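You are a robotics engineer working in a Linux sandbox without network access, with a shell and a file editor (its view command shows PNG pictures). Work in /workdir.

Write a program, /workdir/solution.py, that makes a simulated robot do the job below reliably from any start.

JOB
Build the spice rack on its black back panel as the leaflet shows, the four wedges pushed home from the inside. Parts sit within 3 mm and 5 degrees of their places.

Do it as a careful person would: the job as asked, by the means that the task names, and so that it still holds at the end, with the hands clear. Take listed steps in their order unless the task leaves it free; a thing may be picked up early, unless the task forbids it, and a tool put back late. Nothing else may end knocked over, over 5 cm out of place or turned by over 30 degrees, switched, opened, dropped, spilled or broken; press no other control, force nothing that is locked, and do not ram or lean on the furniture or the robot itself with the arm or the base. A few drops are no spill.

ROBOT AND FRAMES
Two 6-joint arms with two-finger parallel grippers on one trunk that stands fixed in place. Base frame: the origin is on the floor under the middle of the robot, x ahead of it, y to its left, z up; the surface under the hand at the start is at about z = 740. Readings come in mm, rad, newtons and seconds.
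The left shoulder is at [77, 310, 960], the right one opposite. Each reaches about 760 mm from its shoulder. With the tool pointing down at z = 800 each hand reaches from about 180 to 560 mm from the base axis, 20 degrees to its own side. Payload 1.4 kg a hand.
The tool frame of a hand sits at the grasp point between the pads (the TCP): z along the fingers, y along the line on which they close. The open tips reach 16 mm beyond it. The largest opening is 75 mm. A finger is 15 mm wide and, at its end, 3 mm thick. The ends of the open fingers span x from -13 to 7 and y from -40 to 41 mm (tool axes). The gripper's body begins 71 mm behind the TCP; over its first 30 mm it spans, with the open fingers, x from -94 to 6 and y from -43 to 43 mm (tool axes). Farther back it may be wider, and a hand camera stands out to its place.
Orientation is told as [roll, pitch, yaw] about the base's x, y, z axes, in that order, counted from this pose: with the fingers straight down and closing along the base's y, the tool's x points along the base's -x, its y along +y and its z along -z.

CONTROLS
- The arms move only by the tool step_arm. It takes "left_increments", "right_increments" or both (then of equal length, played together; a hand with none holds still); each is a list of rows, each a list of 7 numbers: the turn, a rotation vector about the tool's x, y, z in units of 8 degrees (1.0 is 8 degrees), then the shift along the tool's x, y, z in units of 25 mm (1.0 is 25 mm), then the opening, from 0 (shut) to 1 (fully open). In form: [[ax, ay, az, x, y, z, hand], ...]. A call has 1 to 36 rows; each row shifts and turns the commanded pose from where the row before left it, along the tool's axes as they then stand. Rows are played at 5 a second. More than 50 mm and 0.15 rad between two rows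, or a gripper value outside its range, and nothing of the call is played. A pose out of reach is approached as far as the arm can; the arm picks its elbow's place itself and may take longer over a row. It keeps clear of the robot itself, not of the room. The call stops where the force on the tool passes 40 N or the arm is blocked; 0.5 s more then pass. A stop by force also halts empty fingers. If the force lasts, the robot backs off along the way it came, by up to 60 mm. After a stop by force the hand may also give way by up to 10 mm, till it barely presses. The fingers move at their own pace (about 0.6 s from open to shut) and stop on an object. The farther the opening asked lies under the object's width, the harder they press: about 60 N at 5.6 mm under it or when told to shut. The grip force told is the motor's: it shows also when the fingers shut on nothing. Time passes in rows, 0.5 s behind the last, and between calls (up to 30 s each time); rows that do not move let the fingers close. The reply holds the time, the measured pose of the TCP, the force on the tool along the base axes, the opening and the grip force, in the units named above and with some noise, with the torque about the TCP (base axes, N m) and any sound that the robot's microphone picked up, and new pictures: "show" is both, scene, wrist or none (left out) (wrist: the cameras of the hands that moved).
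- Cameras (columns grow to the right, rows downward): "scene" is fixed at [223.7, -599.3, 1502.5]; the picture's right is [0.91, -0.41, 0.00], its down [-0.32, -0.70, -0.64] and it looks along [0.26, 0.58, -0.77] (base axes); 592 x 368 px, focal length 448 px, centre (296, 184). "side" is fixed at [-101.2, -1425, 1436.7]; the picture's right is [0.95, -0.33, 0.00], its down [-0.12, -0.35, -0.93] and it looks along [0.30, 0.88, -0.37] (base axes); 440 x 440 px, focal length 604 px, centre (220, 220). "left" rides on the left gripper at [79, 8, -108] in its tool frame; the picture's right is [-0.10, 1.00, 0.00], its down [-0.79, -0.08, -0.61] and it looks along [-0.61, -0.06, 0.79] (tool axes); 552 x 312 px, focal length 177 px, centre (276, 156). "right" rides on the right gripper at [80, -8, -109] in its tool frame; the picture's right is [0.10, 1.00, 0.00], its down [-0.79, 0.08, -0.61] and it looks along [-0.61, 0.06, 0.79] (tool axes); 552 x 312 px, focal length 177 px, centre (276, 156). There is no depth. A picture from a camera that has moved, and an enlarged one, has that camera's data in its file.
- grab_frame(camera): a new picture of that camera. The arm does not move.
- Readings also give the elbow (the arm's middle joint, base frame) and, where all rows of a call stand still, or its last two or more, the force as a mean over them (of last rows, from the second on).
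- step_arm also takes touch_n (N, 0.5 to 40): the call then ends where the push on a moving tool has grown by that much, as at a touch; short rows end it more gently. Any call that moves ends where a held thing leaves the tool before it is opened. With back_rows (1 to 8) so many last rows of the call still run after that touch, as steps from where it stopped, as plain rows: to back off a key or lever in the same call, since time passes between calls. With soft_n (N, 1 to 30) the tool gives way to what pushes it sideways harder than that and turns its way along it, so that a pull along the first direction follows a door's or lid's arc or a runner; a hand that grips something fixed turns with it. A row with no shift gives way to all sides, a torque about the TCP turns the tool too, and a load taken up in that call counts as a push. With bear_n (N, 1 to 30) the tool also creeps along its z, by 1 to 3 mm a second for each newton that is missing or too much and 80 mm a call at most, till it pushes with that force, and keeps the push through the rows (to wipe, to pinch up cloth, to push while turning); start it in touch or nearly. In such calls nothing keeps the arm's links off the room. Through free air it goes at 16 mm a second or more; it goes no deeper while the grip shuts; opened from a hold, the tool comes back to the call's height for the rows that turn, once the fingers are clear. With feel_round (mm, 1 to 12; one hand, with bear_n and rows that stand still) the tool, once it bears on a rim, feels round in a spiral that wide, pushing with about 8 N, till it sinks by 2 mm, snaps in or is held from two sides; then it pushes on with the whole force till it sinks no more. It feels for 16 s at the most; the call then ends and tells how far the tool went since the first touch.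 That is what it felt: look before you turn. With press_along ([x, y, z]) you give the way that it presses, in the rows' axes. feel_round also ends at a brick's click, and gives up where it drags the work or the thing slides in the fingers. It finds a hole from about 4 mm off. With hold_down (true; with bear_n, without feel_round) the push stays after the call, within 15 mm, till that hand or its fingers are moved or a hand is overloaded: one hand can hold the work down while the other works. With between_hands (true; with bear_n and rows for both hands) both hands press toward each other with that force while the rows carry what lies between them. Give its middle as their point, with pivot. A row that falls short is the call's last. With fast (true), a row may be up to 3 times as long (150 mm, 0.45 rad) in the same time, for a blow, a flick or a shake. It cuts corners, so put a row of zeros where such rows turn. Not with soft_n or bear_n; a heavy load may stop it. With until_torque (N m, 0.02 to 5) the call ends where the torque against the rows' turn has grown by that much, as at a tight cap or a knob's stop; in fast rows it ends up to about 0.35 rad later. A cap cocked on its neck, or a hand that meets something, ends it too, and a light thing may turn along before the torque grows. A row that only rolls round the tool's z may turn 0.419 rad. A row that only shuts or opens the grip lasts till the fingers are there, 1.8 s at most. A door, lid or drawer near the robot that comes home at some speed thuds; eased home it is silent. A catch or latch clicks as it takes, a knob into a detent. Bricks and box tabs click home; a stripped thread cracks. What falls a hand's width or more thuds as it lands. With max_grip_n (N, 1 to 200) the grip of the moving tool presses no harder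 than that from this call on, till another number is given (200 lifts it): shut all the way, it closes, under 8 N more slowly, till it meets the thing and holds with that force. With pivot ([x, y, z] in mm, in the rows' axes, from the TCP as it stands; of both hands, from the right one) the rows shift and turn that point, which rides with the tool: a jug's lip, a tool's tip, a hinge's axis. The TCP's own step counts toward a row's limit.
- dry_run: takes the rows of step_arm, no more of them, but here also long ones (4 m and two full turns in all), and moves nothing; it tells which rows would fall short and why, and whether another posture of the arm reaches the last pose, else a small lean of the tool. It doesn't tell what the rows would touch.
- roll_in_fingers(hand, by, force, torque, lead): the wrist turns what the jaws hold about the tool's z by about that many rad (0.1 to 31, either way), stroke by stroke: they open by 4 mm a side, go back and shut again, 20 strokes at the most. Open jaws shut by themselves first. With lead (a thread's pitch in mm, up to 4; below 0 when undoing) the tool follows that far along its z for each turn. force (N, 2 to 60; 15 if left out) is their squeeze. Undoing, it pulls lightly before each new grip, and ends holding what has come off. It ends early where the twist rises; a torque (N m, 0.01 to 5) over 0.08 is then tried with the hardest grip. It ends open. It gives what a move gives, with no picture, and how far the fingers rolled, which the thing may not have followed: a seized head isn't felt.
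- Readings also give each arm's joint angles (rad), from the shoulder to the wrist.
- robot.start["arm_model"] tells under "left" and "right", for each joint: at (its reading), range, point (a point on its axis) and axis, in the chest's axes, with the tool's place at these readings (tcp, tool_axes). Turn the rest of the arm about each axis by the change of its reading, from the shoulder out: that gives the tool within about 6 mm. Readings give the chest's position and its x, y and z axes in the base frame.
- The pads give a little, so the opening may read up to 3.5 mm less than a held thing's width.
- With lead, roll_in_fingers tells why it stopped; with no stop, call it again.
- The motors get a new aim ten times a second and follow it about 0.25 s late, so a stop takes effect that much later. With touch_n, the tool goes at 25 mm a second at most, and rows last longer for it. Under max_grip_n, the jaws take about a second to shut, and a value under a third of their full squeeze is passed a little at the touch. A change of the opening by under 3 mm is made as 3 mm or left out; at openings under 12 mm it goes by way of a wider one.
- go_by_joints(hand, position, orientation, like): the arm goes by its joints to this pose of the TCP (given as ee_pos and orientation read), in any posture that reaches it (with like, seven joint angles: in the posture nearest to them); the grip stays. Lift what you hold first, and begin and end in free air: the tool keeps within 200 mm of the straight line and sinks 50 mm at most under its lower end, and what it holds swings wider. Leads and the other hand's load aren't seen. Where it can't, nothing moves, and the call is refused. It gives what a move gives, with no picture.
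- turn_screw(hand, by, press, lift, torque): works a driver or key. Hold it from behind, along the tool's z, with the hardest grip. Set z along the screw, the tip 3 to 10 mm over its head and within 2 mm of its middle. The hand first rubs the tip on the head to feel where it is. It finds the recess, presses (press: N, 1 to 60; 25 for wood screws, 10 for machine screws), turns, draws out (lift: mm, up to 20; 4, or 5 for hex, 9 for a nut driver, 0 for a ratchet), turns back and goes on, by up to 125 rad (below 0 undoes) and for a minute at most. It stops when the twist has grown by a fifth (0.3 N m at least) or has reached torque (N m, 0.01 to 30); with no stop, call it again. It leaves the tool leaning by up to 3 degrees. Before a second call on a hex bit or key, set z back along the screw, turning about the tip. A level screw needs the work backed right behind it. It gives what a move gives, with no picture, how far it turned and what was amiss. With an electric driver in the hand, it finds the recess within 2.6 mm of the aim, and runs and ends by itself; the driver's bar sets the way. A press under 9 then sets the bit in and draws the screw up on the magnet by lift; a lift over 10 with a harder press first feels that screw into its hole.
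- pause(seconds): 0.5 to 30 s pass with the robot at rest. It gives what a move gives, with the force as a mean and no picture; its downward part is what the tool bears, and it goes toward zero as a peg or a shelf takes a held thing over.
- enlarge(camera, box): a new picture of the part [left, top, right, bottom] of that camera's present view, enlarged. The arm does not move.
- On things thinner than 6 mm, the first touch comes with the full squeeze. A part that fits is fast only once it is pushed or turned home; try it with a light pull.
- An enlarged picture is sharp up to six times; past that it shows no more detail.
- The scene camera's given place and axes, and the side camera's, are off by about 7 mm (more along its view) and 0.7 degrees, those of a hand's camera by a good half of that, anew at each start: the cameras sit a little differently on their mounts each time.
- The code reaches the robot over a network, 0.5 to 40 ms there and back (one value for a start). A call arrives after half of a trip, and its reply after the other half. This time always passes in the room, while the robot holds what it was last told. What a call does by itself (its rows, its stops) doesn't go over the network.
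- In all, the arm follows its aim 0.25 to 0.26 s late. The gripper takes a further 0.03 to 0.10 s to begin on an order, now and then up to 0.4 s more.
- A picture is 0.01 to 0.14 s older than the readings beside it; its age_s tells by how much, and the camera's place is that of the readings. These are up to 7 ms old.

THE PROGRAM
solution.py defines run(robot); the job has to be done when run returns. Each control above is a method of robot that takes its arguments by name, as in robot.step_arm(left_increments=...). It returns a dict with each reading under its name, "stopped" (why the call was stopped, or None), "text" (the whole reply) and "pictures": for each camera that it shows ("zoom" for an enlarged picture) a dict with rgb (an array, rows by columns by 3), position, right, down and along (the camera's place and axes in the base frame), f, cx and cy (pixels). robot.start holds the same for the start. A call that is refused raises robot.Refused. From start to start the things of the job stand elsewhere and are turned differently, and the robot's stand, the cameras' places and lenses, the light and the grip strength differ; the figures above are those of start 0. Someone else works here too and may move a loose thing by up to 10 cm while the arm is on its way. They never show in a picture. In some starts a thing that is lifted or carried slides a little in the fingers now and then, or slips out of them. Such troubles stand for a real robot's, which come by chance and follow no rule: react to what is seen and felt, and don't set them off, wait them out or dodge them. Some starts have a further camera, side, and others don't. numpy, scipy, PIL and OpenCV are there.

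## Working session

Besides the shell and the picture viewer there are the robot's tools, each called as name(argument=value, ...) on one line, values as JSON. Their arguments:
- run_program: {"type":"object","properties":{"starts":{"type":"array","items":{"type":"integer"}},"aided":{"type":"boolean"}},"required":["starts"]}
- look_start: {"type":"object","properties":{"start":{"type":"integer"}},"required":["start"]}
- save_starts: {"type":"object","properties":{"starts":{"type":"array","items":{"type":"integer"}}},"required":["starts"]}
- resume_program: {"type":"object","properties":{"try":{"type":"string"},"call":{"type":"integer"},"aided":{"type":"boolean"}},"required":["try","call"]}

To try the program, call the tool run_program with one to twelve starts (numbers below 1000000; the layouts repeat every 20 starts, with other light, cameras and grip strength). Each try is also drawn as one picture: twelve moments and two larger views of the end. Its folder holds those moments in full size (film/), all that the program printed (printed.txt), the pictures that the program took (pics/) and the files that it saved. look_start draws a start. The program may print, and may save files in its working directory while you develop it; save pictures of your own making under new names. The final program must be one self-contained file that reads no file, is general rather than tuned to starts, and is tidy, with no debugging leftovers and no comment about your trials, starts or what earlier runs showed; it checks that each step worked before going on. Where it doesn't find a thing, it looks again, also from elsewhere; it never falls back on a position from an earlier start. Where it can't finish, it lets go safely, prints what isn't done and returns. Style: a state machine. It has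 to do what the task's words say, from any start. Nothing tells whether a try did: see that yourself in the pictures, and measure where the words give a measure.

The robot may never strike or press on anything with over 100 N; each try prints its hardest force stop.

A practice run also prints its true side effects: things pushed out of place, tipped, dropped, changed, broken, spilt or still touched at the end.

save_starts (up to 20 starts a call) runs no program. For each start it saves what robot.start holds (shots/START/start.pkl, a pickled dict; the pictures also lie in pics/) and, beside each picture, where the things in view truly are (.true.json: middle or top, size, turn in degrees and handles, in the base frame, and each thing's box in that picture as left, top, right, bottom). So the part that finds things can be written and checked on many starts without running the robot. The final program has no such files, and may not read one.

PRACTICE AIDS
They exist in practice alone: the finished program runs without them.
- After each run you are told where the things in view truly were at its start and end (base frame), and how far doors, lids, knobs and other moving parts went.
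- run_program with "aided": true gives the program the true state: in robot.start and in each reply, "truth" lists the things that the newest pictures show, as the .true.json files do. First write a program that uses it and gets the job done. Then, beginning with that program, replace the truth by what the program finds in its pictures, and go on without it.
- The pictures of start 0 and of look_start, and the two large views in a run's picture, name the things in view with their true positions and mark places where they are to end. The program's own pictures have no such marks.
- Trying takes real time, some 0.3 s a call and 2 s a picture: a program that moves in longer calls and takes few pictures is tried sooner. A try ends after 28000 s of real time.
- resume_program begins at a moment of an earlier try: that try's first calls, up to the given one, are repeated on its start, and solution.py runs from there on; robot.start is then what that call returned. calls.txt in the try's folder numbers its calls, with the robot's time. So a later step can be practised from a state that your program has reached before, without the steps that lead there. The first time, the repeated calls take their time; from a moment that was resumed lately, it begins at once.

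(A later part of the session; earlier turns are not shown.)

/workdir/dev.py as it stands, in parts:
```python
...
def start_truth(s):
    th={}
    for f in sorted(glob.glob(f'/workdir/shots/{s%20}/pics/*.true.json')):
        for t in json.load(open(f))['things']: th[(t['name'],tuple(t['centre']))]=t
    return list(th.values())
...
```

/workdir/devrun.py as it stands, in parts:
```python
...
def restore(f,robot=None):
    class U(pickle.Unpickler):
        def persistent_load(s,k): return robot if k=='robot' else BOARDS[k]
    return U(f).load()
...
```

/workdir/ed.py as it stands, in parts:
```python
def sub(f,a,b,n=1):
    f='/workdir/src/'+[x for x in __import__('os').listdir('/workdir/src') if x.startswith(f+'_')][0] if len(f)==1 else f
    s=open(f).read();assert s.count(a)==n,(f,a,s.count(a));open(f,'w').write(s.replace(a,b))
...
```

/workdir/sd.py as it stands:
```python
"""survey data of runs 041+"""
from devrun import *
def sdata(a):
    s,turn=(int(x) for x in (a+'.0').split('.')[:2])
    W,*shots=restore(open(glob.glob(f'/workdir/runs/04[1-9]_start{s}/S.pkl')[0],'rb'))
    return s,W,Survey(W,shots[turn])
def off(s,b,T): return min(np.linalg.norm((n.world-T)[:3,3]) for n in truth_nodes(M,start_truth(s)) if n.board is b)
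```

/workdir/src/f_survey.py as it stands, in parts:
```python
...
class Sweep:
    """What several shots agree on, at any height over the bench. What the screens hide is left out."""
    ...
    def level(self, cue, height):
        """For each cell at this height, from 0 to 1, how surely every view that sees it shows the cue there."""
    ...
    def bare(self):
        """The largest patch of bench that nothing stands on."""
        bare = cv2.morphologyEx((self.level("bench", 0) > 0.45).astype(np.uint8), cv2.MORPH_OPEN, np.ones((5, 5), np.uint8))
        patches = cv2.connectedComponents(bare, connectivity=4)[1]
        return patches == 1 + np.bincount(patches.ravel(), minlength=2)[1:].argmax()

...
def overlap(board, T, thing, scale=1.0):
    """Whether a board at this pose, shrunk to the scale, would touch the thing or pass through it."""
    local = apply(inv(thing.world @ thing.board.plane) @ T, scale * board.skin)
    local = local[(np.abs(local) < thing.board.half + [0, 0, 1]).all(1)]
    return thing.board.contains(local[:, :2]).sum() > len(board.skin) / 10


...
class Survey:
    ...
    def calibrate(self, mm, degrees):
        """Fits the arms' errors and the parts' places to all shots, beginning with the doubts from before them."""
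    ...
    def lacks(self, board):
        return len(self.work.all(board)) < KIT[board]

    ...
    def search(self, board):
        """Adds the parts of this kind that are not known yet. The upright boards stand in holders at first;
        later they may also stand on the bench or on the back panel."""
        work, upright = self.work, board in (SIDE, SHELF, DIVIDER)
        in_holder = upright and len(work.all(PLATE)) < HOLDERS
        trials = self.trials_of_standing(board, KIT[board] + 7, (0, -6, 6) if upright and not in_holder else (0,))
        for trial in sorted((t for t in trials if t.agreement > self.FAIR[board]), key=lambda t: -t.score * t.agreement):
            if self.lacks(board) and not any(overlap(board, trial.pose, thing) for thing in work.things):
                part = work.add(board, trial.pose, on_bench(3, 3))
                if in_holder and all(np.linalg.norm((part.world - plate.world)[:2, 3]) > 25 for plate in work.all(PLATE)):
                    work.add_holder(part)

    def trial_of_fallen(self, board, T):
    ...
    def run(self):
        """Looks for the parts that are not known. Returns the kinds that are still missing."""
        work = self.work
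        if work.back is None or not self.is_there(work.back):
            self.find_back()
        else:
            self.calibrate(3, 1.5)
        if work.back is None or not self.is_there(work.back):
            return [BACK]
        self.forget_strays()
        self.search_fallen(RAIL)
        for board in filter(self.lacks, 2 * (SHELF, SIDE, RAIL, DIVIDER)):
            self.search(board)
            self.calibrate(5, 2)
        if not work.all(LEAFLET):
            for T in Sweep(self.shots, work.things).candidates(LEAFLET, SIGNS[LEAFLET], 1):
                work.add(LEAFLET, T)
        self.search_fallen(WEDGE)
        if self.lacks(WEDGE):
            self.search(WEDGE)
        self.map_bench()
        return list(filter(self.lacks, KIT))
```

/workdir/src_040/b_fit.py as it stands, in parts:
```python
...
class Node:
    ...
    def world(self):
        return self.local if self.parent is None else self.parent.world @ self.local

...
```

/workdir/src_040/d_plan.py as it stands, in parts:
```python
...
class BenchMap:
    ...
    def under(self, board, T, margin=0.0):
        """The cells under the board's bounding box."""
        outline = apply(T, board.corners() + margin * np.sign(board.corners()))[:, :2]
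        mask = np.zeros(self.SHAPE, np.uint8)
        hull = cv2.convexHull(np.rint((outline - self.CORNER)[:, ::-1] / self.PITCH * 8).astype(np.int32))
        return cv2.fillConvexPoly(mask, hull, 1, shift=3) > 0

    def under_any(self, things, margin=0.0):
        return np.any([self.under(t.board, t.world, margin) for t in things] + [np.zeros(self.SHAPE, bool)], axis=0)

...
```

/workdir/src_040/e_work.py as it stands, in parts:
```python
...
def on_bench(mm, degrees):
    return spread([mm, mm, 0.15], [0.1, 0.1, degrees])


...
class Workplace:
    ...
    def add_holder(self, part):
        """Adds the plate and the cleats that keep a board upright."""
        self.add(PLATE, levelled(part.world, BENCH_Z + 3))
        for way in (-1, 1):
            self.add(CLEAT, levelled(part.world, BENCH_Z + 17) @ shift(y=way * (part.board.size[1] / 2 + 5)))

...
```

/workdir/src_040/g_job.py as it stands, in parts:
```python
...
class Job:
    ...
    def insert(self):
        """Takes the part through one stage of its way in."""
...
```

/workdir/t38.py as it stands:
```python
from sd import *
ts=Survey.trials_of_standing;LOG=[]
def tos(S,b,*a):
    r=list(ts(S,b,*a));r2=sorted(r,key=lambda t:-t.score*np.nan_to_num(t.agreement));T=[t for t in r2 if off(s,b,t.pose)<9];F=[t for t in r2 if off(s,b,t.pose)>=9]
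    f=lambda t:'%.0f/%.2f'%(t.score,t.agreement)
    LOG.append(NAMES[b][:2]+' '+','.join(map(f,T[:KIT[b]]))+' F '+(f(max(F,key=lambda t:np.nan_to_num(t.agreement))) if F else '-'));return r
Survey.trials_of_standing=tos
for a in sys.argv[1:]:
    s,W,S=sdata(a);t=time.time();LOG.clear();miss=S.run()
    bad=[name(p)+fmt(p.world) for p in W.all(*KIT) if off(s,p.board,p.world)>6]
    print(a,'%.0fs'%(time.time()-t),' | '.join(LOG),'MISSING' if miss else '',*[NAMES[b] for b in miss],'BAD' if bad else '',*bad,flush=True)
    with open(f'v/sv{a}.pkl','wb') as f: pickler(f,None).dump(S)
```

```bash
cd /workdir; export OMP_NUM_THREADS=1 OPENBLAS_NUM_THREADS=1
python3 - <<'E'
from ed import *
sub('f','''        for trial in sorted((t for t in trials if t.agreement > self.FAIR[board]), key=lambda t: -t.score * t.agreement):
            if self.lacks(board) and not any(overlap(board, trial.pose, thing) for thing in work.things):
                part = work.add(board, trial.pose, on_bench(3, 3))
                if in_holder and all(np.linalg.norm((part.world - plate.world)[:2, 3]) > 25 for plate in work.all(PLATE)):
                    work.add_holder(part)
''','''        trials, found = [t for t in trials if t.agreement > self.FAIR[board] and t.score > 1.3 * board.size[0]], []
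        for trial in sorted(trials, key=lambda t: -t.score * t.agreement):
            if self.lacks(board) and not any(overlap(board, trial.pose, thing) for thing in work.things):
                found.append(work.add(board, trial.pose, on_bench(3, 3)))
        if found:
            self.calibrate(5, 2)
        for part in found if in_holder else ():
            if all(np.linalg.norm((part.world - plate.world)[:2, 3]) > 25 for plate in work.all(PLATE)):
                work.add_holder(part)
''')
sub('f','''            self.search(board)
            self.calibrate(5, 2)
''','''            self.search(board)
''')
E
python3 - <<'E'
import sys; sys.path.insert(0,'/workdir')
from devrun import *
for b in KIT: print(NAMES[b], b.size)
E
cat src/d_plan.py; cat devrun.py | head -120
```

```text
back panel [260. 200.  12.]
side panel [190.  12.  98.]
shelf [244.   9.  60.]
divider [122.   9.  60.]
rail [254.  34.   9.]
wedge [46.  9. 22.]


# ---------------------------------------------------------------- grasps and free space

class Grasp:
    """A way to hold a part: the tool's pose in the part's frame, the width between the pads, and its drawback.
    It is given for the part in some attitude. With a slew or a lean the hand comes at an angle,
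    and the closing fingers turn the part into line."""

    def __init__(self, attitude, tip, turn, tilt, slew, lean, width, air, cost):
        def tool(heading, roll):
            place = inv(attitude) @ shift(*tip) @ shift(z=5.7 * abs(np.sin(np.radians(tilt))))
            return place @ rot("z", heading) @ rot("x", roll) @ rot("y", -tilt) @ DOWN @ shift(-1, 0, -TIP)

        self.tool, self.approach = tool(turn, 0), tool(turn + slew, lean)
        self.width, self.opening = width, width + 2 * air + 30 * abs(np.tan(np.radians(slew)))
        self.slew, self.cost = slew, cost + ((tilt - 5) / 22) ** 2


def grasps(spots, width, air, turns=(0, 180), tilts=(-20, -10, 0, 8, 16, 24, 32, 38, 44), slews=(0,), leans=(0,), attitude=np.eye(4)):
    """Grasps with the fingertips at each of the spots, given as (x, y, z, drawback)."""
    return [Grasp(attitude, spot[:3], *angles, width, air, spot[3])
            for spot, *angles in itertools.product(spots, turns, tilts, slews, leans)]


def grasps_from_either_end(spots, width, air):
    """Grasps at spots given as (distance from the middle toward the hand's camera, z, drawback)."""
    return [grasp for turn, way in ((0, -1), (180, 1))
            for grasp in grasps([(way * x, 0, z, cost) for x, z, cost in spots], width, air, [turn])]


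def grasps_on_fallen_wedge():
    """Across the length, the head or the tongue of a wedge that lies on a face, and across a face from all round."""
    choices, tilts = [], (-34, -17, 0, 15, 30, 44)
    for way in (-1, 1):
        lying = rot("x", 90 * way)
        choices += grasps([(0, 8.5 * way, -3, 10)], 46, 5, (90, -90), tilts, attitude=lying)
        choices += grasps([(-15, 0, -2, 10), (-15, 0, 0.5, 12)], 22, 5, tilts=tilts, attitude=lying)
        choices += grasps([(3, 7 * way, -2, 11), (12, 7.4 * way, -1, 14)], 8, 4, tilts=tilts, attitude=lying)
    for pitch in range(-135, 181, 45):
        turned = rot("y", pitch)
        spots = [(*apply(turned, middle) - [0, 0, 3], 10) for middle in ((-15, 0, 0), (5, 0, -7))]
        choices += grasps(spots, 9, 5, tilts=(-17, 0, 17), attitude=turned)
    return choices + grasps([(0, 0, 3, 10)], 46, 5, (90, -90), tilts, attitude=rot("x", 180))


# Grasps with this drawback or more are meant for parts that have fallen.
MAKESHIFT = 10

# Long parts are best held so that the hand's camera sees their near end.
GRASPS = {
    BACK: grasps([(x, TABS[0][0], -2.5, 0) for x in (-118.15, 118.15)], 23.7, 4.5, (90, -90), (-10, 0, 10, 20, 30)),
    SIDE: grasps_from_either_end([(-25, -12, 1.5), (0, -12, 0.4), (20, -12, 0), (45, -12, 1.2)], 12, 9),
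    SHELF: grasps_from_either_end([(-22, 0, 3), (48, -4, 0), (65, -4, 1.2)], 9, 9),
    DIVIDER: grasps_from_either_end([(x, z, (x / 20) ** 2 + z / 4) for x in (-12, 0, 12) for z in (0, 10)], 9, 9),
    RAIL: (grasps_from_either_end([(-30, -3.5, 3), (0, -3.5, 1.2), (30, -3.5, 0), (55, -3.5, 1.5)], 34, 9)
           + grasps([(x, 0, -3.5, 6) for x in (-80, 80)], 34, 7, tilts=(0, 16))
           + grasps([(x, 0, -1.2, 10) for x in (-60, 0, 60)], 34, 6, tilts=(0, 16), leans=(-6, 6))
           + grasps([(x, 0, 0, 12 + abs(x) / 20) for x in (-70, -35, 0, 35, 70)], 34, 5, tilts=(-20, 0, 20, 40))
           + [grasp for roll in (-90, 90)
              for grasp in grasps([(x, 0, 2, 12) for x in (-50, 0, 50)], 9, 6, tilts=(0, 20), attitude=rot("x", roll))]),
    WEDGE: (grasps([(-18, 0, -7.5, 0), (-4, 0, -9, 1.5)], 9, 8) + grasps([(-18, 0, -7.5, 0)], 9, 8, [180], (4, 12))
            + grasps([(0, 0, -9, 9)], 46, 7, (90, -90))
            + grasps([(-15, 0, -7.5, 0.5)], 9, 8, tilts=(24, 32, 38, 44), slews=(-48, -32, -16, 16, 32, 48))
            + grasps([(-15, 0, -2, 5)], 9, 7, tilts=(0, 16, 32), leans=(-20, -10, 10, 20)) + grasps_on_fallen_wedge()),
}

# The attitudes in which a fallen part may be let go so that it settles as it should stand, or else on a face.
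RIGHTED = {WEDGE: [np.eye(4)] + [rot(axis, angle) for axis in "xy" for angle in (-12, 12)],
           RAIL: [rot("x", angle) for angle in (0, -44, 44)]}
ON_A_FACE = {WEDGE: [rot("x", angle) for angle in (-90, 90, -102, 102)], RAIL: []}
HOVER, LIFT = shift(z=-55), shift(z=35)


class Obstacles:
    """Things that the gripper, and what it carries, must keep off."""

    ENOUGH = 15.0

    def __init__(self, things, points=np.zeros((0, 3))):
        self.points = np.vstack([points] + [apply(t.world, t.board.skin) for t in things])

    def plus(self, board, T):
        return Obstacles([Node(T, None, board)], self.points)

    def around(self, T, radius=330):
        return Obstacles([], self.points[np.linalg.norm(self.points - T[:3, 3], axis=1) < radius])

    def clearance(self, tool, width, load=None):
        """How much more room there is than the least that is needed, in millimetres."""
        local = apply(inv(tool), self.points)
        near = local[(np.abs(local - [0, 0, -105]) < [125, 85, 145]).all(1)]
        folded = np.c_[near[:, 0], np.abs(near[:, 1]) - width / 2, near[:, 2]]
        tests = [(s, folded, [0, width / 2, 0]) for s in FINGER] + [(s, near, 0) for s in (PALM, CAMERA, WRIST)]
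        room = self.ENOUGH
        for solid, points, offset in tests + ([(load, local, 0)] if load else []):
            corners = solid.corners + offset
            lowest = apply(tool, corners if solid is load else np.vstack([corners, corners * [1, -1, 1]]))[:, 2].min()
            above_bench = lowest - BENCH_Z - solid.margin if solid is not FINGER[0] else 5 * (lowest - BENCH_Z - 0.3)
            room = min(room, above_bench, solid.distance(points).min(initial=np.inf) - solid.margin)
        return room

    def room_for(self, board, T):
        """Distance from the board's bounding box to the nearest thing that reaches above its foot."""
        local = apply(inv(T), self.points)
        local = local[local[:, 2] > 1.5 - board.size[2] / 2]
        return (np.abs(local) - board.size / 2)[:, :2].max(1).min(initial=np.inf)


def posture_cost(margin):
    return np.where(margin > 0.06, (0.22 / (np.maximum(margin, 0) + 0.05)) ** 2, np.inf)


def reach(hands, board, poses, costs):
    """For each of the board's poses, the least total of the given costs and the posture's, over hands and grasps."""
    best = np.full(len(poses), np.inf)
    for hand, row in zip(hands, costs):
        row = row + (from_above(board, poses[0]) if len(poses) else np.inf)
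        useful = [k for k in np.argsort(row)[:24] if np.isfinite(row[k])]
        if useful:
            tools = np.array(poses)[:, None] @ np.array([GRASPS[board][k].tool for k in useful])
            margin = hand.postures(tools.reshape(-1, 4, 4))[1].reshape(len(poses), -1)
            best = np.minimum(best, (posture_cost(margin) + row[useful]).min(1))
    return best


def from_above(board, T):
    """For each grasp, 0 if its hand is above the board at this pose, else infinity."""
    return np.array([0 if (T @ grasp.tool)[2, 2] < -0.68 else np.inf for grasp in GRASPS[board]])


def access(hands, board, T, obstacles, costs=0.0, entry=None):
    """Adds to the costs, for each hand and grasp, that of taking the board from pose T or, given the entry pose,
    of bringing it there; with the coming and going of the open fingers. Infinite where that cannot be done."""
    costs, obstacles = np.zeros((len(hands), 1)) + costs + from_above(board, T), obstacles.around(T)
    useful, with_board = np.flatnonzero(np.isfinite(costs).any(0)), obstacles.plus(board, T)
    if not len(useful):
        return costs
    choices = [GRASPS[board][k] for k in useful]
    held = np.array([g.approach if entry is None else g.tool for g in choices])
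    tools = np.stack([T @ held, T @ held @ HOVER, (LIFT @ T if entry is None else entry) @ held, T @ held @ shift(z=-25)], 1)
    openings = np.repeat([g.opening for g in choices], 3)
    costs[:, useful] += [posture_cost(hand.postures(tools[:, :3].reshape(-1, 4, 4), openings)[1].reshape(-1, 3).min(1))
                         for hand in hands]
    for k, grasp, way in zip(useful, choices, tools):
        if np.isfinite(costs[:, k]).any():
            room = min([obstacles.clearance(tool, grasp.width) for tool in way[[0, 2]]]
                       + [with_board.clearance(tool, grasp.opening) for tool in way[[0, 1, 3]]])
            squeeze = 2 / (1 + room) if room >= 0 else 2 - 8 * room if room > -1 else np.inf
            costs[:, k] += grasp.cost / 2 + squeeze + (entry is None) * (grasp.slew / 25) ** 2
    return costs


def stopover(hands, board, spots, release, taking, placing, now, later):
    """The best of the spots, given as (pose, drawback), for putting a board down between two grasps. The release is
    the pose, from the spot, in which it is let go. Returns the cost of both moves, the costs of the first
    for each hand and grasp, and the pose to let go in."""
    poses, drawbacks = np.array([T for T, _ in spots]).reshape(-1, 4, 4), np.array([drawback for _, drawback in spots])
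    bounds = reach(hands, board, poses @ release, taking) + drawbacks
    bounds[np.isfinite(bounds)] += reach(hands, board, poses[np.isfinite(bounds)], placing)
    best = (np.inf, None, None)
    for tried, k in enumerate(np.argsort(bounds)[:60]):
        if bounds[k] + 0.1 * tried + 0.5 >= best[0]:
            break
        first = access(hands, board, poses[k] @ release, now, taking, LIFT @ poses[k] @ release)
        if first.min() + placing.min() + drawbacks[k] < best[0]:
            cost = first.min() + access(hands, board, poses[k], later, placing).min() + drawbacks[k]
            best = min(best, (cost, first, poses[k] @ release), key=lambda choice: choice[0])
    return best


def raised(q, share):
    """A posture on the way from q to the arm being drawn in and up."""
    return q + share * (np.array([q[0], 0.15, 1.6, 1.3, np.pi / 2, q[5]]) - q)


def find_route(hand, goal, obstacles, load, detour):
    """Postures, one for each row of a move, that lead to the goal posture with room to spare.
    On the way the arm is drawn in and up by at least the share that the detour gives."""
    width = max(hand.width, hand.opening)
    ends = [hand.pose_at(q) for q in (hand.q, goal)]
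    end_room = [obstacles.clearance(T, width, load) for T in ends]
    best = None
    for shares in sorted(itertools.product([s for s in (0, 0.2, 0.4, 0.7, 1.0) if s >= detour], repeat=2), key=sum):
        stops = [hand.q, raised(hand.q, shares[0]), raised(goal, shares[1]), goal]
        fine = np.vstack([a + np.linspace(0, 1, 61)[1:, None] * (b - a) for a, b in zip(stops, stops[1:])])
        tools = hand.pose_at(np.vstack([hand.q, fine]))
        turns = Rotation.from_matrix(tools[:-1, :3, :3].swapaxes(1, 2) @ tools[1:, :3, :3]).magnitude()
        effort = np.cumsum(np.maximum(np.linalg.norm(np.diff(tools[:, :3, 3], axis=0), axis=1) / 36, turns / 0.11) + 1e-9)
        rows = int(np.ceil(effort[-1])) + 1
        ease = np.arange(1, 3 * rows + 1) / (3 * rows)
        route = np.stack([np.interp(ease * effort[-1], effort, joint) for joint in fine.T], 1)
        arm_room = hand.room_at(route, width)
        lack = max(0.0, min(15, arm_room[0], arm_room[-1]) - 2 - arm_room.min())
        for T in hand.pose_at(route):
            need = min([12.0] + [room + 0.3 * gap(T, end)[0] - 1.5 for room, end in zip(end_room, ends)])
            lack = max(lack, need - obstacles.clearance(T, width, load))
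            if best is not None and lack >= best[0]:
                break
        if best is None or lack < best[0]:
            best = (lack, route[2::3])
        if lack <= 0:
            break
    return best[1]


def viewpoint(watcher, worker, tools, points, facing, things, obstacles):
    """The best pose from which a hand sees the points along the facing direction while the other hand is at the
    tool poses, or None."""
    middle, mount = points.mean(0), watcher.camera.local
    poses = np.array([shift(*middle) @ rot("z", bearing) @ shift(-distance, 0, height) @ rot("z", heading) @ DOWN @ shift(*-mount[:3, 3])
                      for bearing in range(-160, 161, 16) for distance, height in ((150, 190), (190, 200), (240, 220), (300, 260))
                      for heading in (-60, -40, 0, 40, 60)])
    eyes = (poses @ mount)[:, :3, 3]
    sights = points - eyes[:, None]
    lengths = np.linalg.norm(sights, axis=2)
    in_camera = sights @ (poses @ mount)[:, :3, :3]
    framed = (np.abs(in_camera[..., :2]) < in_camera[..., 2:] * [1.25, 0.6]).all(2)
    worth = framed * (0.35 + np.abs(sights @ facing) / lengths) * 250 / lengths
    postures, margins = watcher.postures(poses, 75)
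    busy = [worker.linkage.spheres(q) for q in worker.postures(tools)[0]]
    best = (0.0, None)
    for k in np.argsort(-worth.sum(1)):
        if worth[k].sum() <= best[0]:
            break
        centres, radii = watcher.linkage.spheres(postures[k], 75)
        apart = min((np.linalg.norm(centres[:, None] - c, axis=2) - radii[:, None] - r).min() for c, r in busy)
        if margins[k] < 0.2 or apart < 30 or obstacles.clearance(poses[k], 75) < obstacles.ENOUGH:
            continue
        clear = (1 - cast(things, eyes[k], sights[k])[0]) * lengths[k] < 15
        for i, sight in enumerate(sights[k]):
            ray = Obstacles([], eyes[k] + np.linspace(0.2, 0.95, 30)[:, None] * sight)
            clear[i] &= ray.clearance(poses[k], 75) > 2 and ray.clearance(tools[0], worker.width) > 0
        best = max(best, (worth[k] @ clear, poses[k]), key=lambda b: b[0])
    return best[1]


class BenchMap:
    """A grid over the bench that tells where it is known to be bare."""

    PITCH = 4.0
    CORNER = np.array([120.0, -600.0])
    SHAPE = (180, 300)

    def __init__(self):
        self.cells = np.indices(self.SHAPE).transpose(1, 2, 0) * self.PITCH + self.CORNER
        self.bare = np.zeros(self.SHAPE, bool)

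    def under(self, board, T, margin=0.0):
        """The cells under the board's bounding box."""
        outline = apply(T, board.corners() + margin * np.sign(board.corners()))[:, :2]
        mask = np.zeros(self.SHAPE, np.uint8)
        hull = cv2.convexHull(np.rint((outline - self.CORNER)[:, ::-1] / self.PITCH * 8).astype(np.int32))
        return cv2.fillConvexPoly(mask, hull, 1, shift=3) > 0

    def under_any(self, things, margin=0.0):
        return np.any([self.under(t.board, t.world, margin) for t in things] + [np.zeros(self.SHAPE, bool)], axis=0)

    def spots(self, board, taken, patch=20):
        """For each patch of the bench and each heading, the roomiest pose for the board, and its drawback."""
        free = self.bare & ~self.under_any(taken)
        room = cv2.distanceTransform(free.astype(np.uint8), cv2.DIST_L2, 3) * self.PITCH
        half = int(board.size[0] / 2 / self.PITCH) + 3
        offsets = np.indices((2 * half + 1,) * 2).transpose(1, 2, 0) * self.PITCH - half * self.PITCH
        found = []
        for yaw in range(0, 360, 30 if board is WEDGE else 15):
            footprint = (np.abs(offsets @ rot("z", yaw)[:2, :2]) <= board.size[:2] / 2 + 1).all(-1)
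            least = cv2.erode(room, footprint.astype(np.uint8), borderValue=0)
            for i, j in itertools.product(*[range(0, n, patch) for n in self.SHAPE]):
                part = least[i:i + patch, j:j + patch].clip(0, 45)
                if part.max() >= 14:
                    centre = self.cells[i:, j:][np.unravel_index(part.argmax(), part.shape)]
                    found.append((shift(*centre, BENCH_Z + board.size[2] / 2) @ rot("z", yaw), (22 / part.max()) ** 2))
        return found
import sys,os,re,pickle,json,time
sys.path.insert(0,'/workdir')
from dev import *
import dev
M=load('abcdefg')
def start_no(): return int(re.search(r'start(\d+)',os.getcwd()).group(1))
LIMIT=[2200,55];T0=time.time()
class Budget(BaseException): pass
class Counted:
    def __init__(s,robot,n=0): s._r=robot;s.n=n;s.start=robot.start;s.Refused=robot.Refused;s.last=robot.start
    def __getattr__(s,k):
        if k.startswith('__'): raise AttributeError(k)
        f=getattr(s._r,k)
        def g(**a):
            if s.n>LIMIT[0] or time.time()-T0>LIMIT[1]*60: print('END BUDGET');raise Budget()
            r=f(**a);s.n+=1;s.last=r
            for line in r.get('text','').split('\n'):
                if re.search('reach|short|sound|thud|click|left the|slip|stopped',line): print(' TEXT c%d'%s.n,line[:200].replace('out of reach, approached as far as the arm can',''))
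            return r
        return g
BOARDS={k:v for k,v in M.__dict__.items() if isinstance(v,M.Board)}
def pickler(f,robot):
    class P(pickle.Pickler):
        def persistent_id(s,o):
            if o is robot and o is not None: return 'robot'
            if isinstance(o,M.Board): return next(k for k,v in BOARDS.items() if v is o)
    return P(f)
def restore(f,robot=None):
    class U(pickle.Unpickler):
        def persistent_load(s,k): return robot if k=='robot' else BOARDS[k]
    return U(f).load()
def fmt(T):
    from scipy.spatial.transform import Rotation
    return '(%.1f %.1f %.1f | %.1f %.1f %.1f)'%(*T[:3,3],*Rotation.from_matrix(T[:3,:3]).as_euler('xyz',degrees=True))
def name(t): return next((k for k,v in BOARDS.items() if v is t.board),'?').lower()
LOOKS=[0];QUIET=[False];NOTE=['']
def hook(robot):
    ab=M.Belief.absorb;st=M.Fit.step;un=M.Fit.undo;stu=M.Workplace.study;enl=M.Hand.enlarged;PICS=[];FITS=[];LAST=[None]
    def step(s,views,*a,**k):
        s.views=views
        if s not in FITS and QUIET[0] is not True: FITS.append(s)
        return st(s,views,*a,**k)
    def absorb(s,fit): LAST[0]=(fit,fit.drift().reshape(-1,6));ab(s,fit)
    def enlarged(h,box): p=enl(h,box);PICS.append(p);return p
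    def study(W,shots,targets,close_ups=(),slips=None,turns=()):
        if QUIET[0] is True: FITS.clear();return stu(W,shots,targets,close_ups,slips,turns)
        import io
        PICS.clear();FITS.clear();LAST[0]=None;buf=io.BytesIO();pickler(buf,robot).dump((W,shots,targets,slips,[c() for c in close_ups]))
        seen=stu(W,shots,targets,close_ups,slips,turns);LOOKS[0]+=1
        fit,d=LAST[0] or (FITS[-1],np.zeros((len(FITS[-1].nodes),6)))
        main=[t for t in (slips or targets[:1]) if t.board is not BACK or len(targets)==1][:1] or targets[:1];f=fit.found.get(main[0],0) if seen[main[0]]==SEEN else -(seen[main[0]]==HIDDEN)
        big=' '.join('%s %.1f/%.1f'%(name(n) if n.board else 'f',np.linalg.norm(x[:3]),np.degrees(np.linalg.norm(x[3:]))) for n,x in zip(fit.nodes,d) if np.linalg.norm(x[:3])>2.5 or np.linalg.norm(x[3:])>.025)
        rival=' rival%+.0f'%(FITS[1].score-FITS[0].score) if len(FITS)>1 and len(FITS[1].targets)==len(FITS[0].targets) and FITS[1].score-FITS[0].score>8 else ''
        drop=' '.join('-'+name(t) for t in targets if t not in fit.targets or LAST[0] is None)
        NOTE[0]=' L%d(%.2f%s%s%s)'%(LOOKS[0],f,rival,' '+big if big else '',' '+drop if drop else '')
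        if not QUIET[0]: print(NOTE[0],end='')
        os.makedirs('L',exist_ok=True)
        if 0<=f<.7 or rival or big: pickle.dump((buf.getvalue(),list(PICS)),open(f'L/{LOOKS[0]}.pkl','wb'))
        ims=[draw(M,v,fit.things,fit.targets) for v in fit.views];grid(ims,2 if len(ims)>1 else 1,f'L/{LOOKS[0]}.jpg')
        return seen
    M.Belief.absorb=absorb;M.Fit.step=step;M.Workplace.study=study;M.Hand.enlarged=enlarged
def seed_truth(W,s,mm=3,deg=2):
    rng=np.random.default_rng(s)
    for n in truth_nodes(M,start_truth(s)):
        W.add(n.board,n.local@M.shift(*rng.normal(0,mm,2))@M.rot('z',rng.normal(0,deg)*(n.board in(M.WEDGE,M.RAIL,M.BACK))),M.on_bench(mm*1.5,deg*1.5))
globals().update({k:v for k,v in M.__dict__.items() if not k.startswith('__')})
def seed_fixtures(W,s):
    for t in list(W.things):
        if t.board in(SIDE,SHELF,DIVIDER): W.add_holder(t)
    xh=[t for t in W.things if t.board is SIDE][0].world[0,3]
    lf=[t for t in start_truth(s) if t['name']=='leaflet']
    c,yaw=(lf[0]['centre'],lf[0]['yaw']) if lf else ((xh+284,-20),-93)
    W.add(LEAFLET,shift(c[0],c[1],740)@rot('z',yaw)@shift(y=-97)@rot('x',-27)@shift(z=148.5))
    for h in W.hands: h.overhead=EXTRACTOR+np.mean([p.world[:3,3] for p in W.all(PLATE)],axis=0)
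    b=W.bench;b.bare=(b.cells[...,0]>xh-265)&(b.cells[...,0]<xh+200)&(b.cells[...,1]>-440)&(b.cells[...,1]<390)
STATES=('survey','recover','choose','draw_back_near','pick_up','put_down','line_up','feel_bed','insert','back_off','release','take_hold_again','inspect','set_aside','finish')
def gname(e): 
    g=e.grasp;T=g.tool;return '%s %s u%.0f turn%.0f tilt%.0f'%(e.hand.name,name(e.part),(T@[1,0,16,1])[0],yaw_of(T@DOWN),-np.degrees(np.arcsin(T[2,0])))+(' slew%d'%g.slew if g.slew else '')
def trace(robot):
    def wrap_(n):
        f=getattr(Job,n)
        def g(self):
            t=time.time();c=robot.n
            if n!='choose': print(('\n ' if n not in('line_up','put_down','feel_bed') else ' ')+n+('%d'%self.errand.stage if n=='insert' else '')+f' c{c}',end='')
            QUIET[0]=n=='survey'
            try: r=f(self)
            finally:
                QUIET[0]=False
                if n=='survey': print(' %.0fs'%(time.time()-t),compare(self.work,start_no()) if self.surveys==1 else ' '.join('%s(%.0f %.0f %.0f|%.0f)'%(name(p),*p.world[:3,3],yaw_of(p.world)) for p in self.work.all(*KIT) if p.parent is None),end='')
            e=self.errand
            if n=='choose': print(f'\nchoose {time.time()-t:.0f}s',*((gname(e),'cost %.1f'%e.cost,'from (%.0f %.0f|%.0f)'%(*e.part.world[:2,3],yaw_of(e.part.world)),'SLOT' if e.slot else 'to','(%.0f %.0f|%.0f)'%(*e.target[:2,3],yaw_of(e.target))) if e else ()),end='')
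            if n=='line_up': print(' eyes',len(self.work.eyes),'mirror',e.mirror.min(),end='')
            if n=='feel_bed': print(' trim %.1f'%e.trim[2,3],end='')
            return r
        g.__name__=n;setattr(Job,n,g)
    for n in STATES: wrap_(n)
    pu=Job.push;ho=Job.home_in;car=Workplace.carry;la=Job.look_at_joint;td=Workplace.touch_down;ih=Slot.is_home;cs=Job.check_seats;CUR=[None];N=[0]
    def where(J):
        e=J.errand;m=e.mirror;p=apply(inv(J.place())@e.part.world,e.fitting.ends*m)-e.fitting.ends*m
        return '['+'|'.join('%.1f %.1f %.1f'%tuple(x*m) for x in p)+']'
    def push(J,strokes):
        print(' push',end='');CUR[0]=J
        try: r=pu(J,strokes)
        finally: CUR[0]=None
        print(where(J)+' Fz%.0f ->%d'%(J.errand.hand.force[2],r),end='');return r
    def home_in(J,stage):
        N[0]=0;QUIET[0]=2
        try: ho(J,stage)
        finally: QUIET[0]=False
        print(' home*%d'%N[0]+NOTE[0]+where(J)+' Fz%.0f'%J.errand.hand.force[2],end='')
    def carry(W,h,*a,**k):
        car(W,h,*a,**k);N[0]+=1
        if CUR[0]=='td': print(' td(%.1f %.0fN)'%(h.pose[2,3]-(a[-1]@inv(h.held.local))[2,3],h.force[2]),end='')
        elif CUR[0]: print(where(CUR[0]),end='')
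    def touch_down(W,*a):
        CUR[0]='td'
        try: td(W,*a)
        finally: CUR[0]=None
    def check_seats(J,slots,points):
        look=Workplace.look;offs=[]
```

```bash
cd /workdir; grep -n -i -B8 -A8 "setback\|stopped" runs/040_start137/log.txt | cut -c1-200 | head -70; ls runs/040_start137 | head; cat shots/*/000_scene.true.json 2>/dev/null | head -0; ls shots | head -30
```

```text
53- insert1 c666 push[3.9 -0.5 2.0] L96(1.00)[1.0 -0.5 1.5] Fz0 ->2
54- release c669 L97(1.00) off 0.5
55-choose 13s left wedge u-18 turn180 tilt8 cost 1.8 from (303 357|114) SLOT (-101 58|180)
56- pick_up c674 L98(1.00) L99(0.99) L100(1.00) line_up c689 L101(1.00) eyes 1 mirror 1 feel_bed c692 td(-1.2 -1N) td(3.4 6N) L102(0.96) trim -0.2
57- insert0 c698 home*6 L105(1.00)[-31.0 -2.5 2.2] Fz-0 push[-27.1 -2.4 1.1][-26.2 1.7 1.3][-21.6 0.5 1.7][-14.7 -0.8 1.7] L106(1.00)[-16.5 -0.3 1.9] Fz1 ->1
58- insert1 c716 push[3.1 0.5 0.8] L107(1.00)[1.0 0.3 0.8] Fz2 ->2
59- release c719 L108(1.00) off 0.7
60-choose 15s right wedge u-18 turn180 tilt-20 cost 7.0 from (477 -420|71) to (280 -436|-120)
61: pick_up c724 L109(0.91) L110(0.94) TEXT c733 stopped in row 3 (right hand): the force on the tool passed its limit at 47 N (the readings are from after the stop); the commanded pose is now the mea
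62:Setback: the right arm was stopped: stopped in row 3 (right hand): the force on the tool passed its limit at 47 N (the readings are from after the stop); the commanded pose is now the measured one
63-
64- recover c733
65- survey c735 53s back(410 -22 747|-90) wedge(478 -421 751|70)
66-choose 10s right wedge u-18 turn0 tilt-10 cost 5.7 from (478 -421|70) to (360 -360|90)
67- pick_up c774 L111(0.96) L112(0.95) L113(-1.00) put_down c789 L114(-1.00) td(3.0 2N) td(4.2 15N) L115(0.92)
68-choose 5s right wedge u-18 turn180 tilt8 cost 2.0 from (359 -360|91) SLOT (101 58|0)
69- pick_up c801 L116(0.99) L117(1.00) L118(1.00 wedge 0.5/1.5) line_up c816 L119(1.00) eyes 1 mirror 1 feel_bed c820 td(-1.8 0N) td(3.1 4N) td(5.1 8N) L120(0.93) trim -0.6
70- insert0 c827 home*5 L123(1.00)[-34.0 -2.8 0.4] Fz3 push[-27.8 -2.8 0.5][-26.8 1.2 2.7][-22.7 0.7 1.8][-13.0 -0.5 1.1] L124(1.00)[-13.5 -0.5 1.3] Fz0 ->1
L
calls.txt
film
film.png
log.txt
pics
printed.txt
solution.py
0
1
10
11
12
13
14
15
16
17
18
19
2
21
22
24
25
3
30
38
4
5
6
7
8
9
```

```bash
cd /workdir; export OMP_NUM_THREADS=1 OPENBLAS_NUM_THREADS=1
python3 t38.py 137 144
cat > t39.py <<'E'
from sd import *
a=sys.argv[1];s=int(a.split('.')[0])
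S=restore(open(f'v/sv{a}.pkl','rb'));W=S.work
tr=start_truth(s)
for t in tr:
    if not any(k in t['name'] for k in ('wedge','rail','shelf','side','divider','back')): print(t['name'],t.get('centre'),t.get('size'),t.get('yaw'))
sweep=Sweep(S.shots,W.things)
ims=[]
for h in (5,17,29,53):
    L=sweep.level('thing',h);im=cv2.cvtColor((L*255).clip(0,255).astype(np.uint8),cv2.COLOR_GRAY2RGB)
    own=W.bench.under_any(W.things,16).repeat(2,0).repeat(2,1);im[own,2]=np.maximum(im[own,2],110)
    c=W.clutter[np.abs(W.clutter[:,2]-BENCH_Z-h)<1]
    for p in c: im[int((p[0]-120)/2),int((p[1]+600)/2)]=(255,0,0)
    ims.append(im[::-1,::-1])
from PIL import Image
Image.fromarray(np.vstack([np.hstack(ims[:2]),np.hstack(ims[2:])])).save('v/z.png')
E
python3 t39.py 137
```

```text
137 27s sh 981/0.69,793/0.69 F 119/0.34 | si 1472/0.75,1101/0.60 F 428/0.23 | ra 675/0.84,441/0.75 F 205/0.26 | di 360/0.74 F 178/0.37 | we 201/0.84,157/0.97,142/0.86,91/0.85 F 38/0.89  
144 25s sh  F 804/0.62 | si 982/0.66,792/0.55 F 445/0.23 | ra 831/0.92,684/0.75 F 309/0.21 | di 343/0.69 F 175/0.33 | we 267/0.89,234/0.94,191/0.94,143/0.84 F 49/0.41  BAD side(502.1 149.4 794.9 | -0.3 -0.1 -0.4) side(502.4 204.5 794.9 | -0.0 -0.1 -0.4) divider(502.6 259.4 776.1 | -0.1 0.0 -0.3) wedge(639.6 -187.0 751.1 | 0.0 0.0 171.3) wedge(661.8 332.5 751.1 | -0.0 -0.0 7.3) wedge(532.5 339.4 751.0 | -0.0 -0.0 -93.3)
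green plug [332.0, -521.0, 747.0] [14.0, 14.0, 52.0] 0.0
green plug [377.0, -521.0, 747.0] [14.0, 14.0, 52.0] 0.0
blue plug [292.0, -521.0, 747.0] [14.0, 14.0, 52.0] 0.0
blue plug [247.0, -521.0, 747.0] [14.0, 14.0, 52.0] 0.0
```

View /workdir/v/z.png

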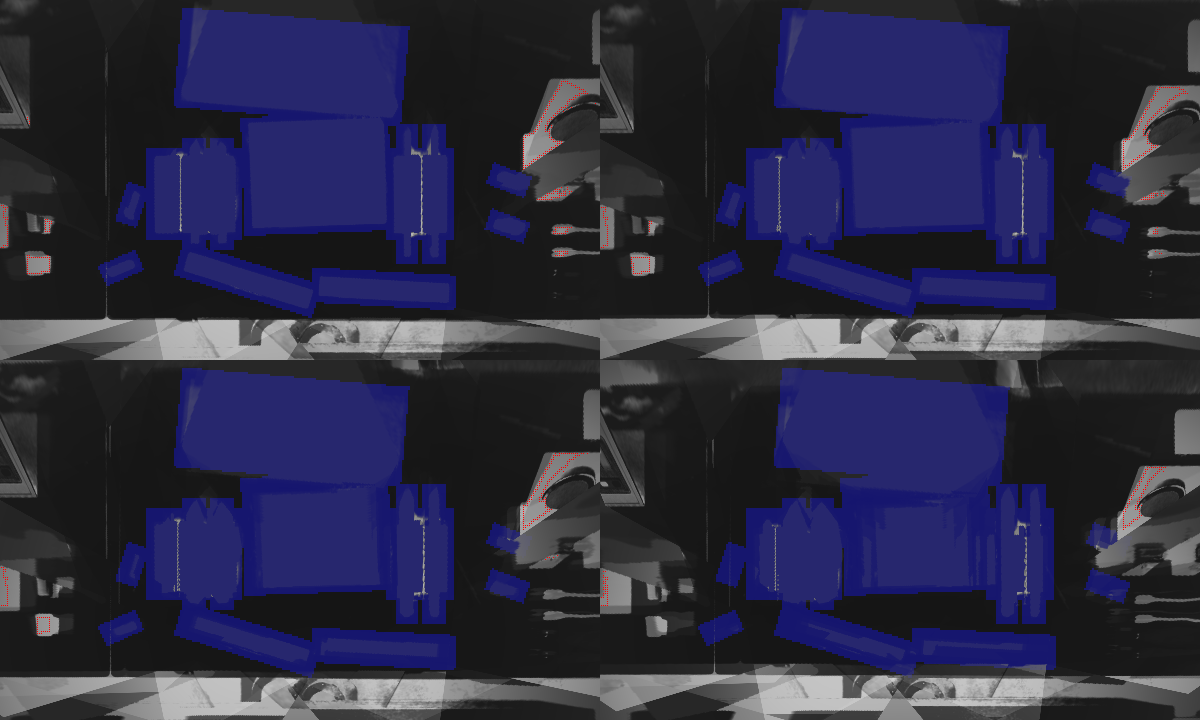

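```bash
cd /workdir; export OMP_NUM_THREADS=1 OPENBLAS_NUM_THREADS=1
cat > t40.py <<'E'
from sd import *
from PIL import Image
a=sys.argv[1]
S=restore(open(f'v/sv{a}.pkl','rb'))
ims=[np.asarray(Image.open('runs/040_start137/L/109.jpg').convert('RGB'))[:312,:1104],np.asarray(Image.open('runs/040_start137/L/110.jpg').convert('RGB'))[:312,:1104]]
v=[x.rgb for x in S.views]
ims.append(np.hstack([v[8],v[9]]));
print([i.shape for i in ims])
Image.fromarray(np.vstack(ims)).save('v/z.png')
E
python3 t40.py 137
```

```text
[(312, 1104, 3), (312, 1104, 3), (312, 1104, 3)]
```

View /workdir/v/z.png

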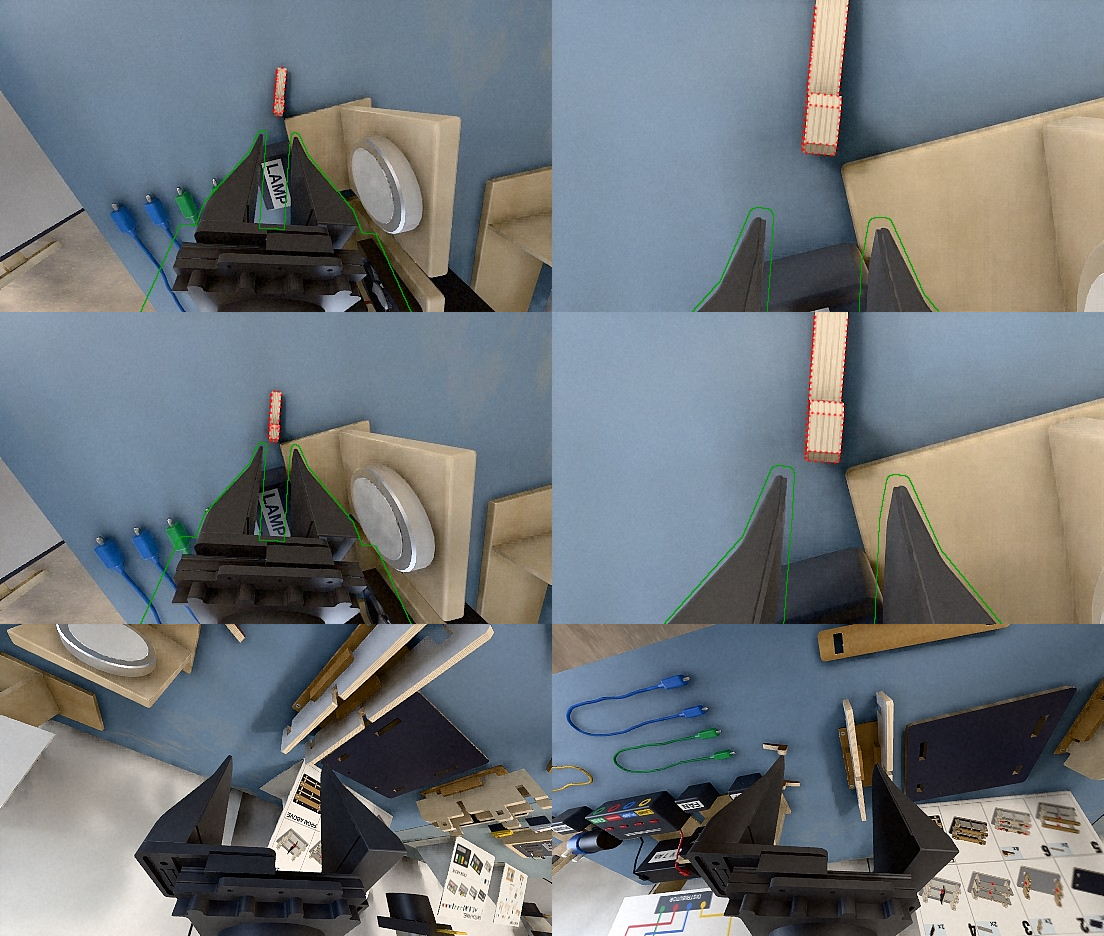

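```bash
cd /workdir; export OMP_NUM_THREADS=1 OPENBLAS_NUM_THREADS=1
cat > t41.py <<'E'
from sd import *
from PIL import Image
rows=[]
for a in sys.argv[1:]:
    S=restore(open(f'v/sv{a}.pkl','rb'));W=S.work;b=W.bench
    sweep=Sweep(S.shots,W.things);L=sweep.level('thing',5)[::2,::2];bare=sweep.bare()[::2,::2]
    out=[];ims=[]
    for w in W.all(WEDGE):
        ring=b.under(WEDGE,w.world,16)&~b.under(WEDGE,w.world,6)&~b.under_any([t for t in W.things if t is not w],16)
        out.append('(%.0f %.0f) %d/%d nb%d'%(*w.world[:2,3],(L[ring]>.45).sum(),ring.sum(),(~bare[ring]).sum()))
        i,j=((w.world[:2,3]-b.CORNER)/4).astype(int)
        im=np.dstack([L*255,bare*110,b.under(WEDGE,w.world,0)*255]).astype(np.uint8);im=np.pad(im,((15,15),(15,15),(0,0)))[i:i+30,j:j+30][::-1,::-1]
        ims.append(np.pad(im.repeat(4,0).repeat(4,1),((0,3),(0,3),(0,0)),constant_values=255))
    ims+=[ims[0]*0]*(4-len(ims));rows.append(np.hstack(ims))
    print(a,*out)
n=len(rows)//2
Image.fromarray(np.hstack([np.vstack(rows[:n]),np.vstack(rows[n:])])).save('v/z.png')
E
python3 t41.py 137 137.1 135 138.1 144 200 201 202 203 204 205 206 207 144.1
```

```text
137 (429 334) 0/130 nb2 (302 356) 0/128 nb23 (478 -420) 0/132 nb55 (386 -417) 0/133 nb41
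137.1 (429 334) 0/135 nb0 (302 357) 1/131 nb22 (385 -416) 0/139 nb35 (477 -420) 6/139 nb96
135 (361 186) 0/103 nb2 (298 -238) 0/94 nb0 (355 236) 0/112 nb7 (583 -417) 21/128 nb51
138.1 (427 -235) 0/39 nb0 (476 280) 0/99 nb7 (679 205) 0/132 nb12 (420 -420) 0/137 nb56
144 (392 -1) 0/88 nb0 (640 -187) 0/75 nb63 (662 332) 0/136 nb6 (532 339) 0/134 nb27
200 (648 -77) 0/91 nb6 (488 -333) 0/123 nb2 (621 310) 0/123 nb10 (646 256) 0/130 nb11
201 (374 225) 0/126 nb0 (697 180) 0/115 nb30 (342 -378) 0/134 nb22 (439 -392) 0/135 nb49
202 (388 325) 0/128 nb15 (670 198) 0/122 nb19 (385 -371) 0/144 nb37 (303 -386) 0/101 nb5
203 (582 -180) 0/79 nb16 (452 -391) 0/127 nb1 (593 291) 0/129 nb32 (291 347) 0/131 nb17
204 (391 3) 0/108 nb3 (641 -182) 0/83 nb24 (661 337) 0/136 nb9 (530 343) 0/151 nb33
205 (636 -61) 0/62 nb15 (513 -329) 0/103 nb4 (682 360) 0/122 nb63 (709 267) 0/137 nb26
206 (294 -71) 0/117 nb0 (477 327) 0/123 nb0 (568 324) 0/131 nb22 (565 -379) 0/142 nb33
207 (368 251) 0/123 nb2 (472 -367) 0/127 nb27 (540 367) 0/98 nb39 (508 -424) 10/129 nb33
144.1 (392 2) 0/83 nb0 (661 335) 0/134 nb13 (532 342) 1/129 nb25 (640 -183) 0/79 nb38
```

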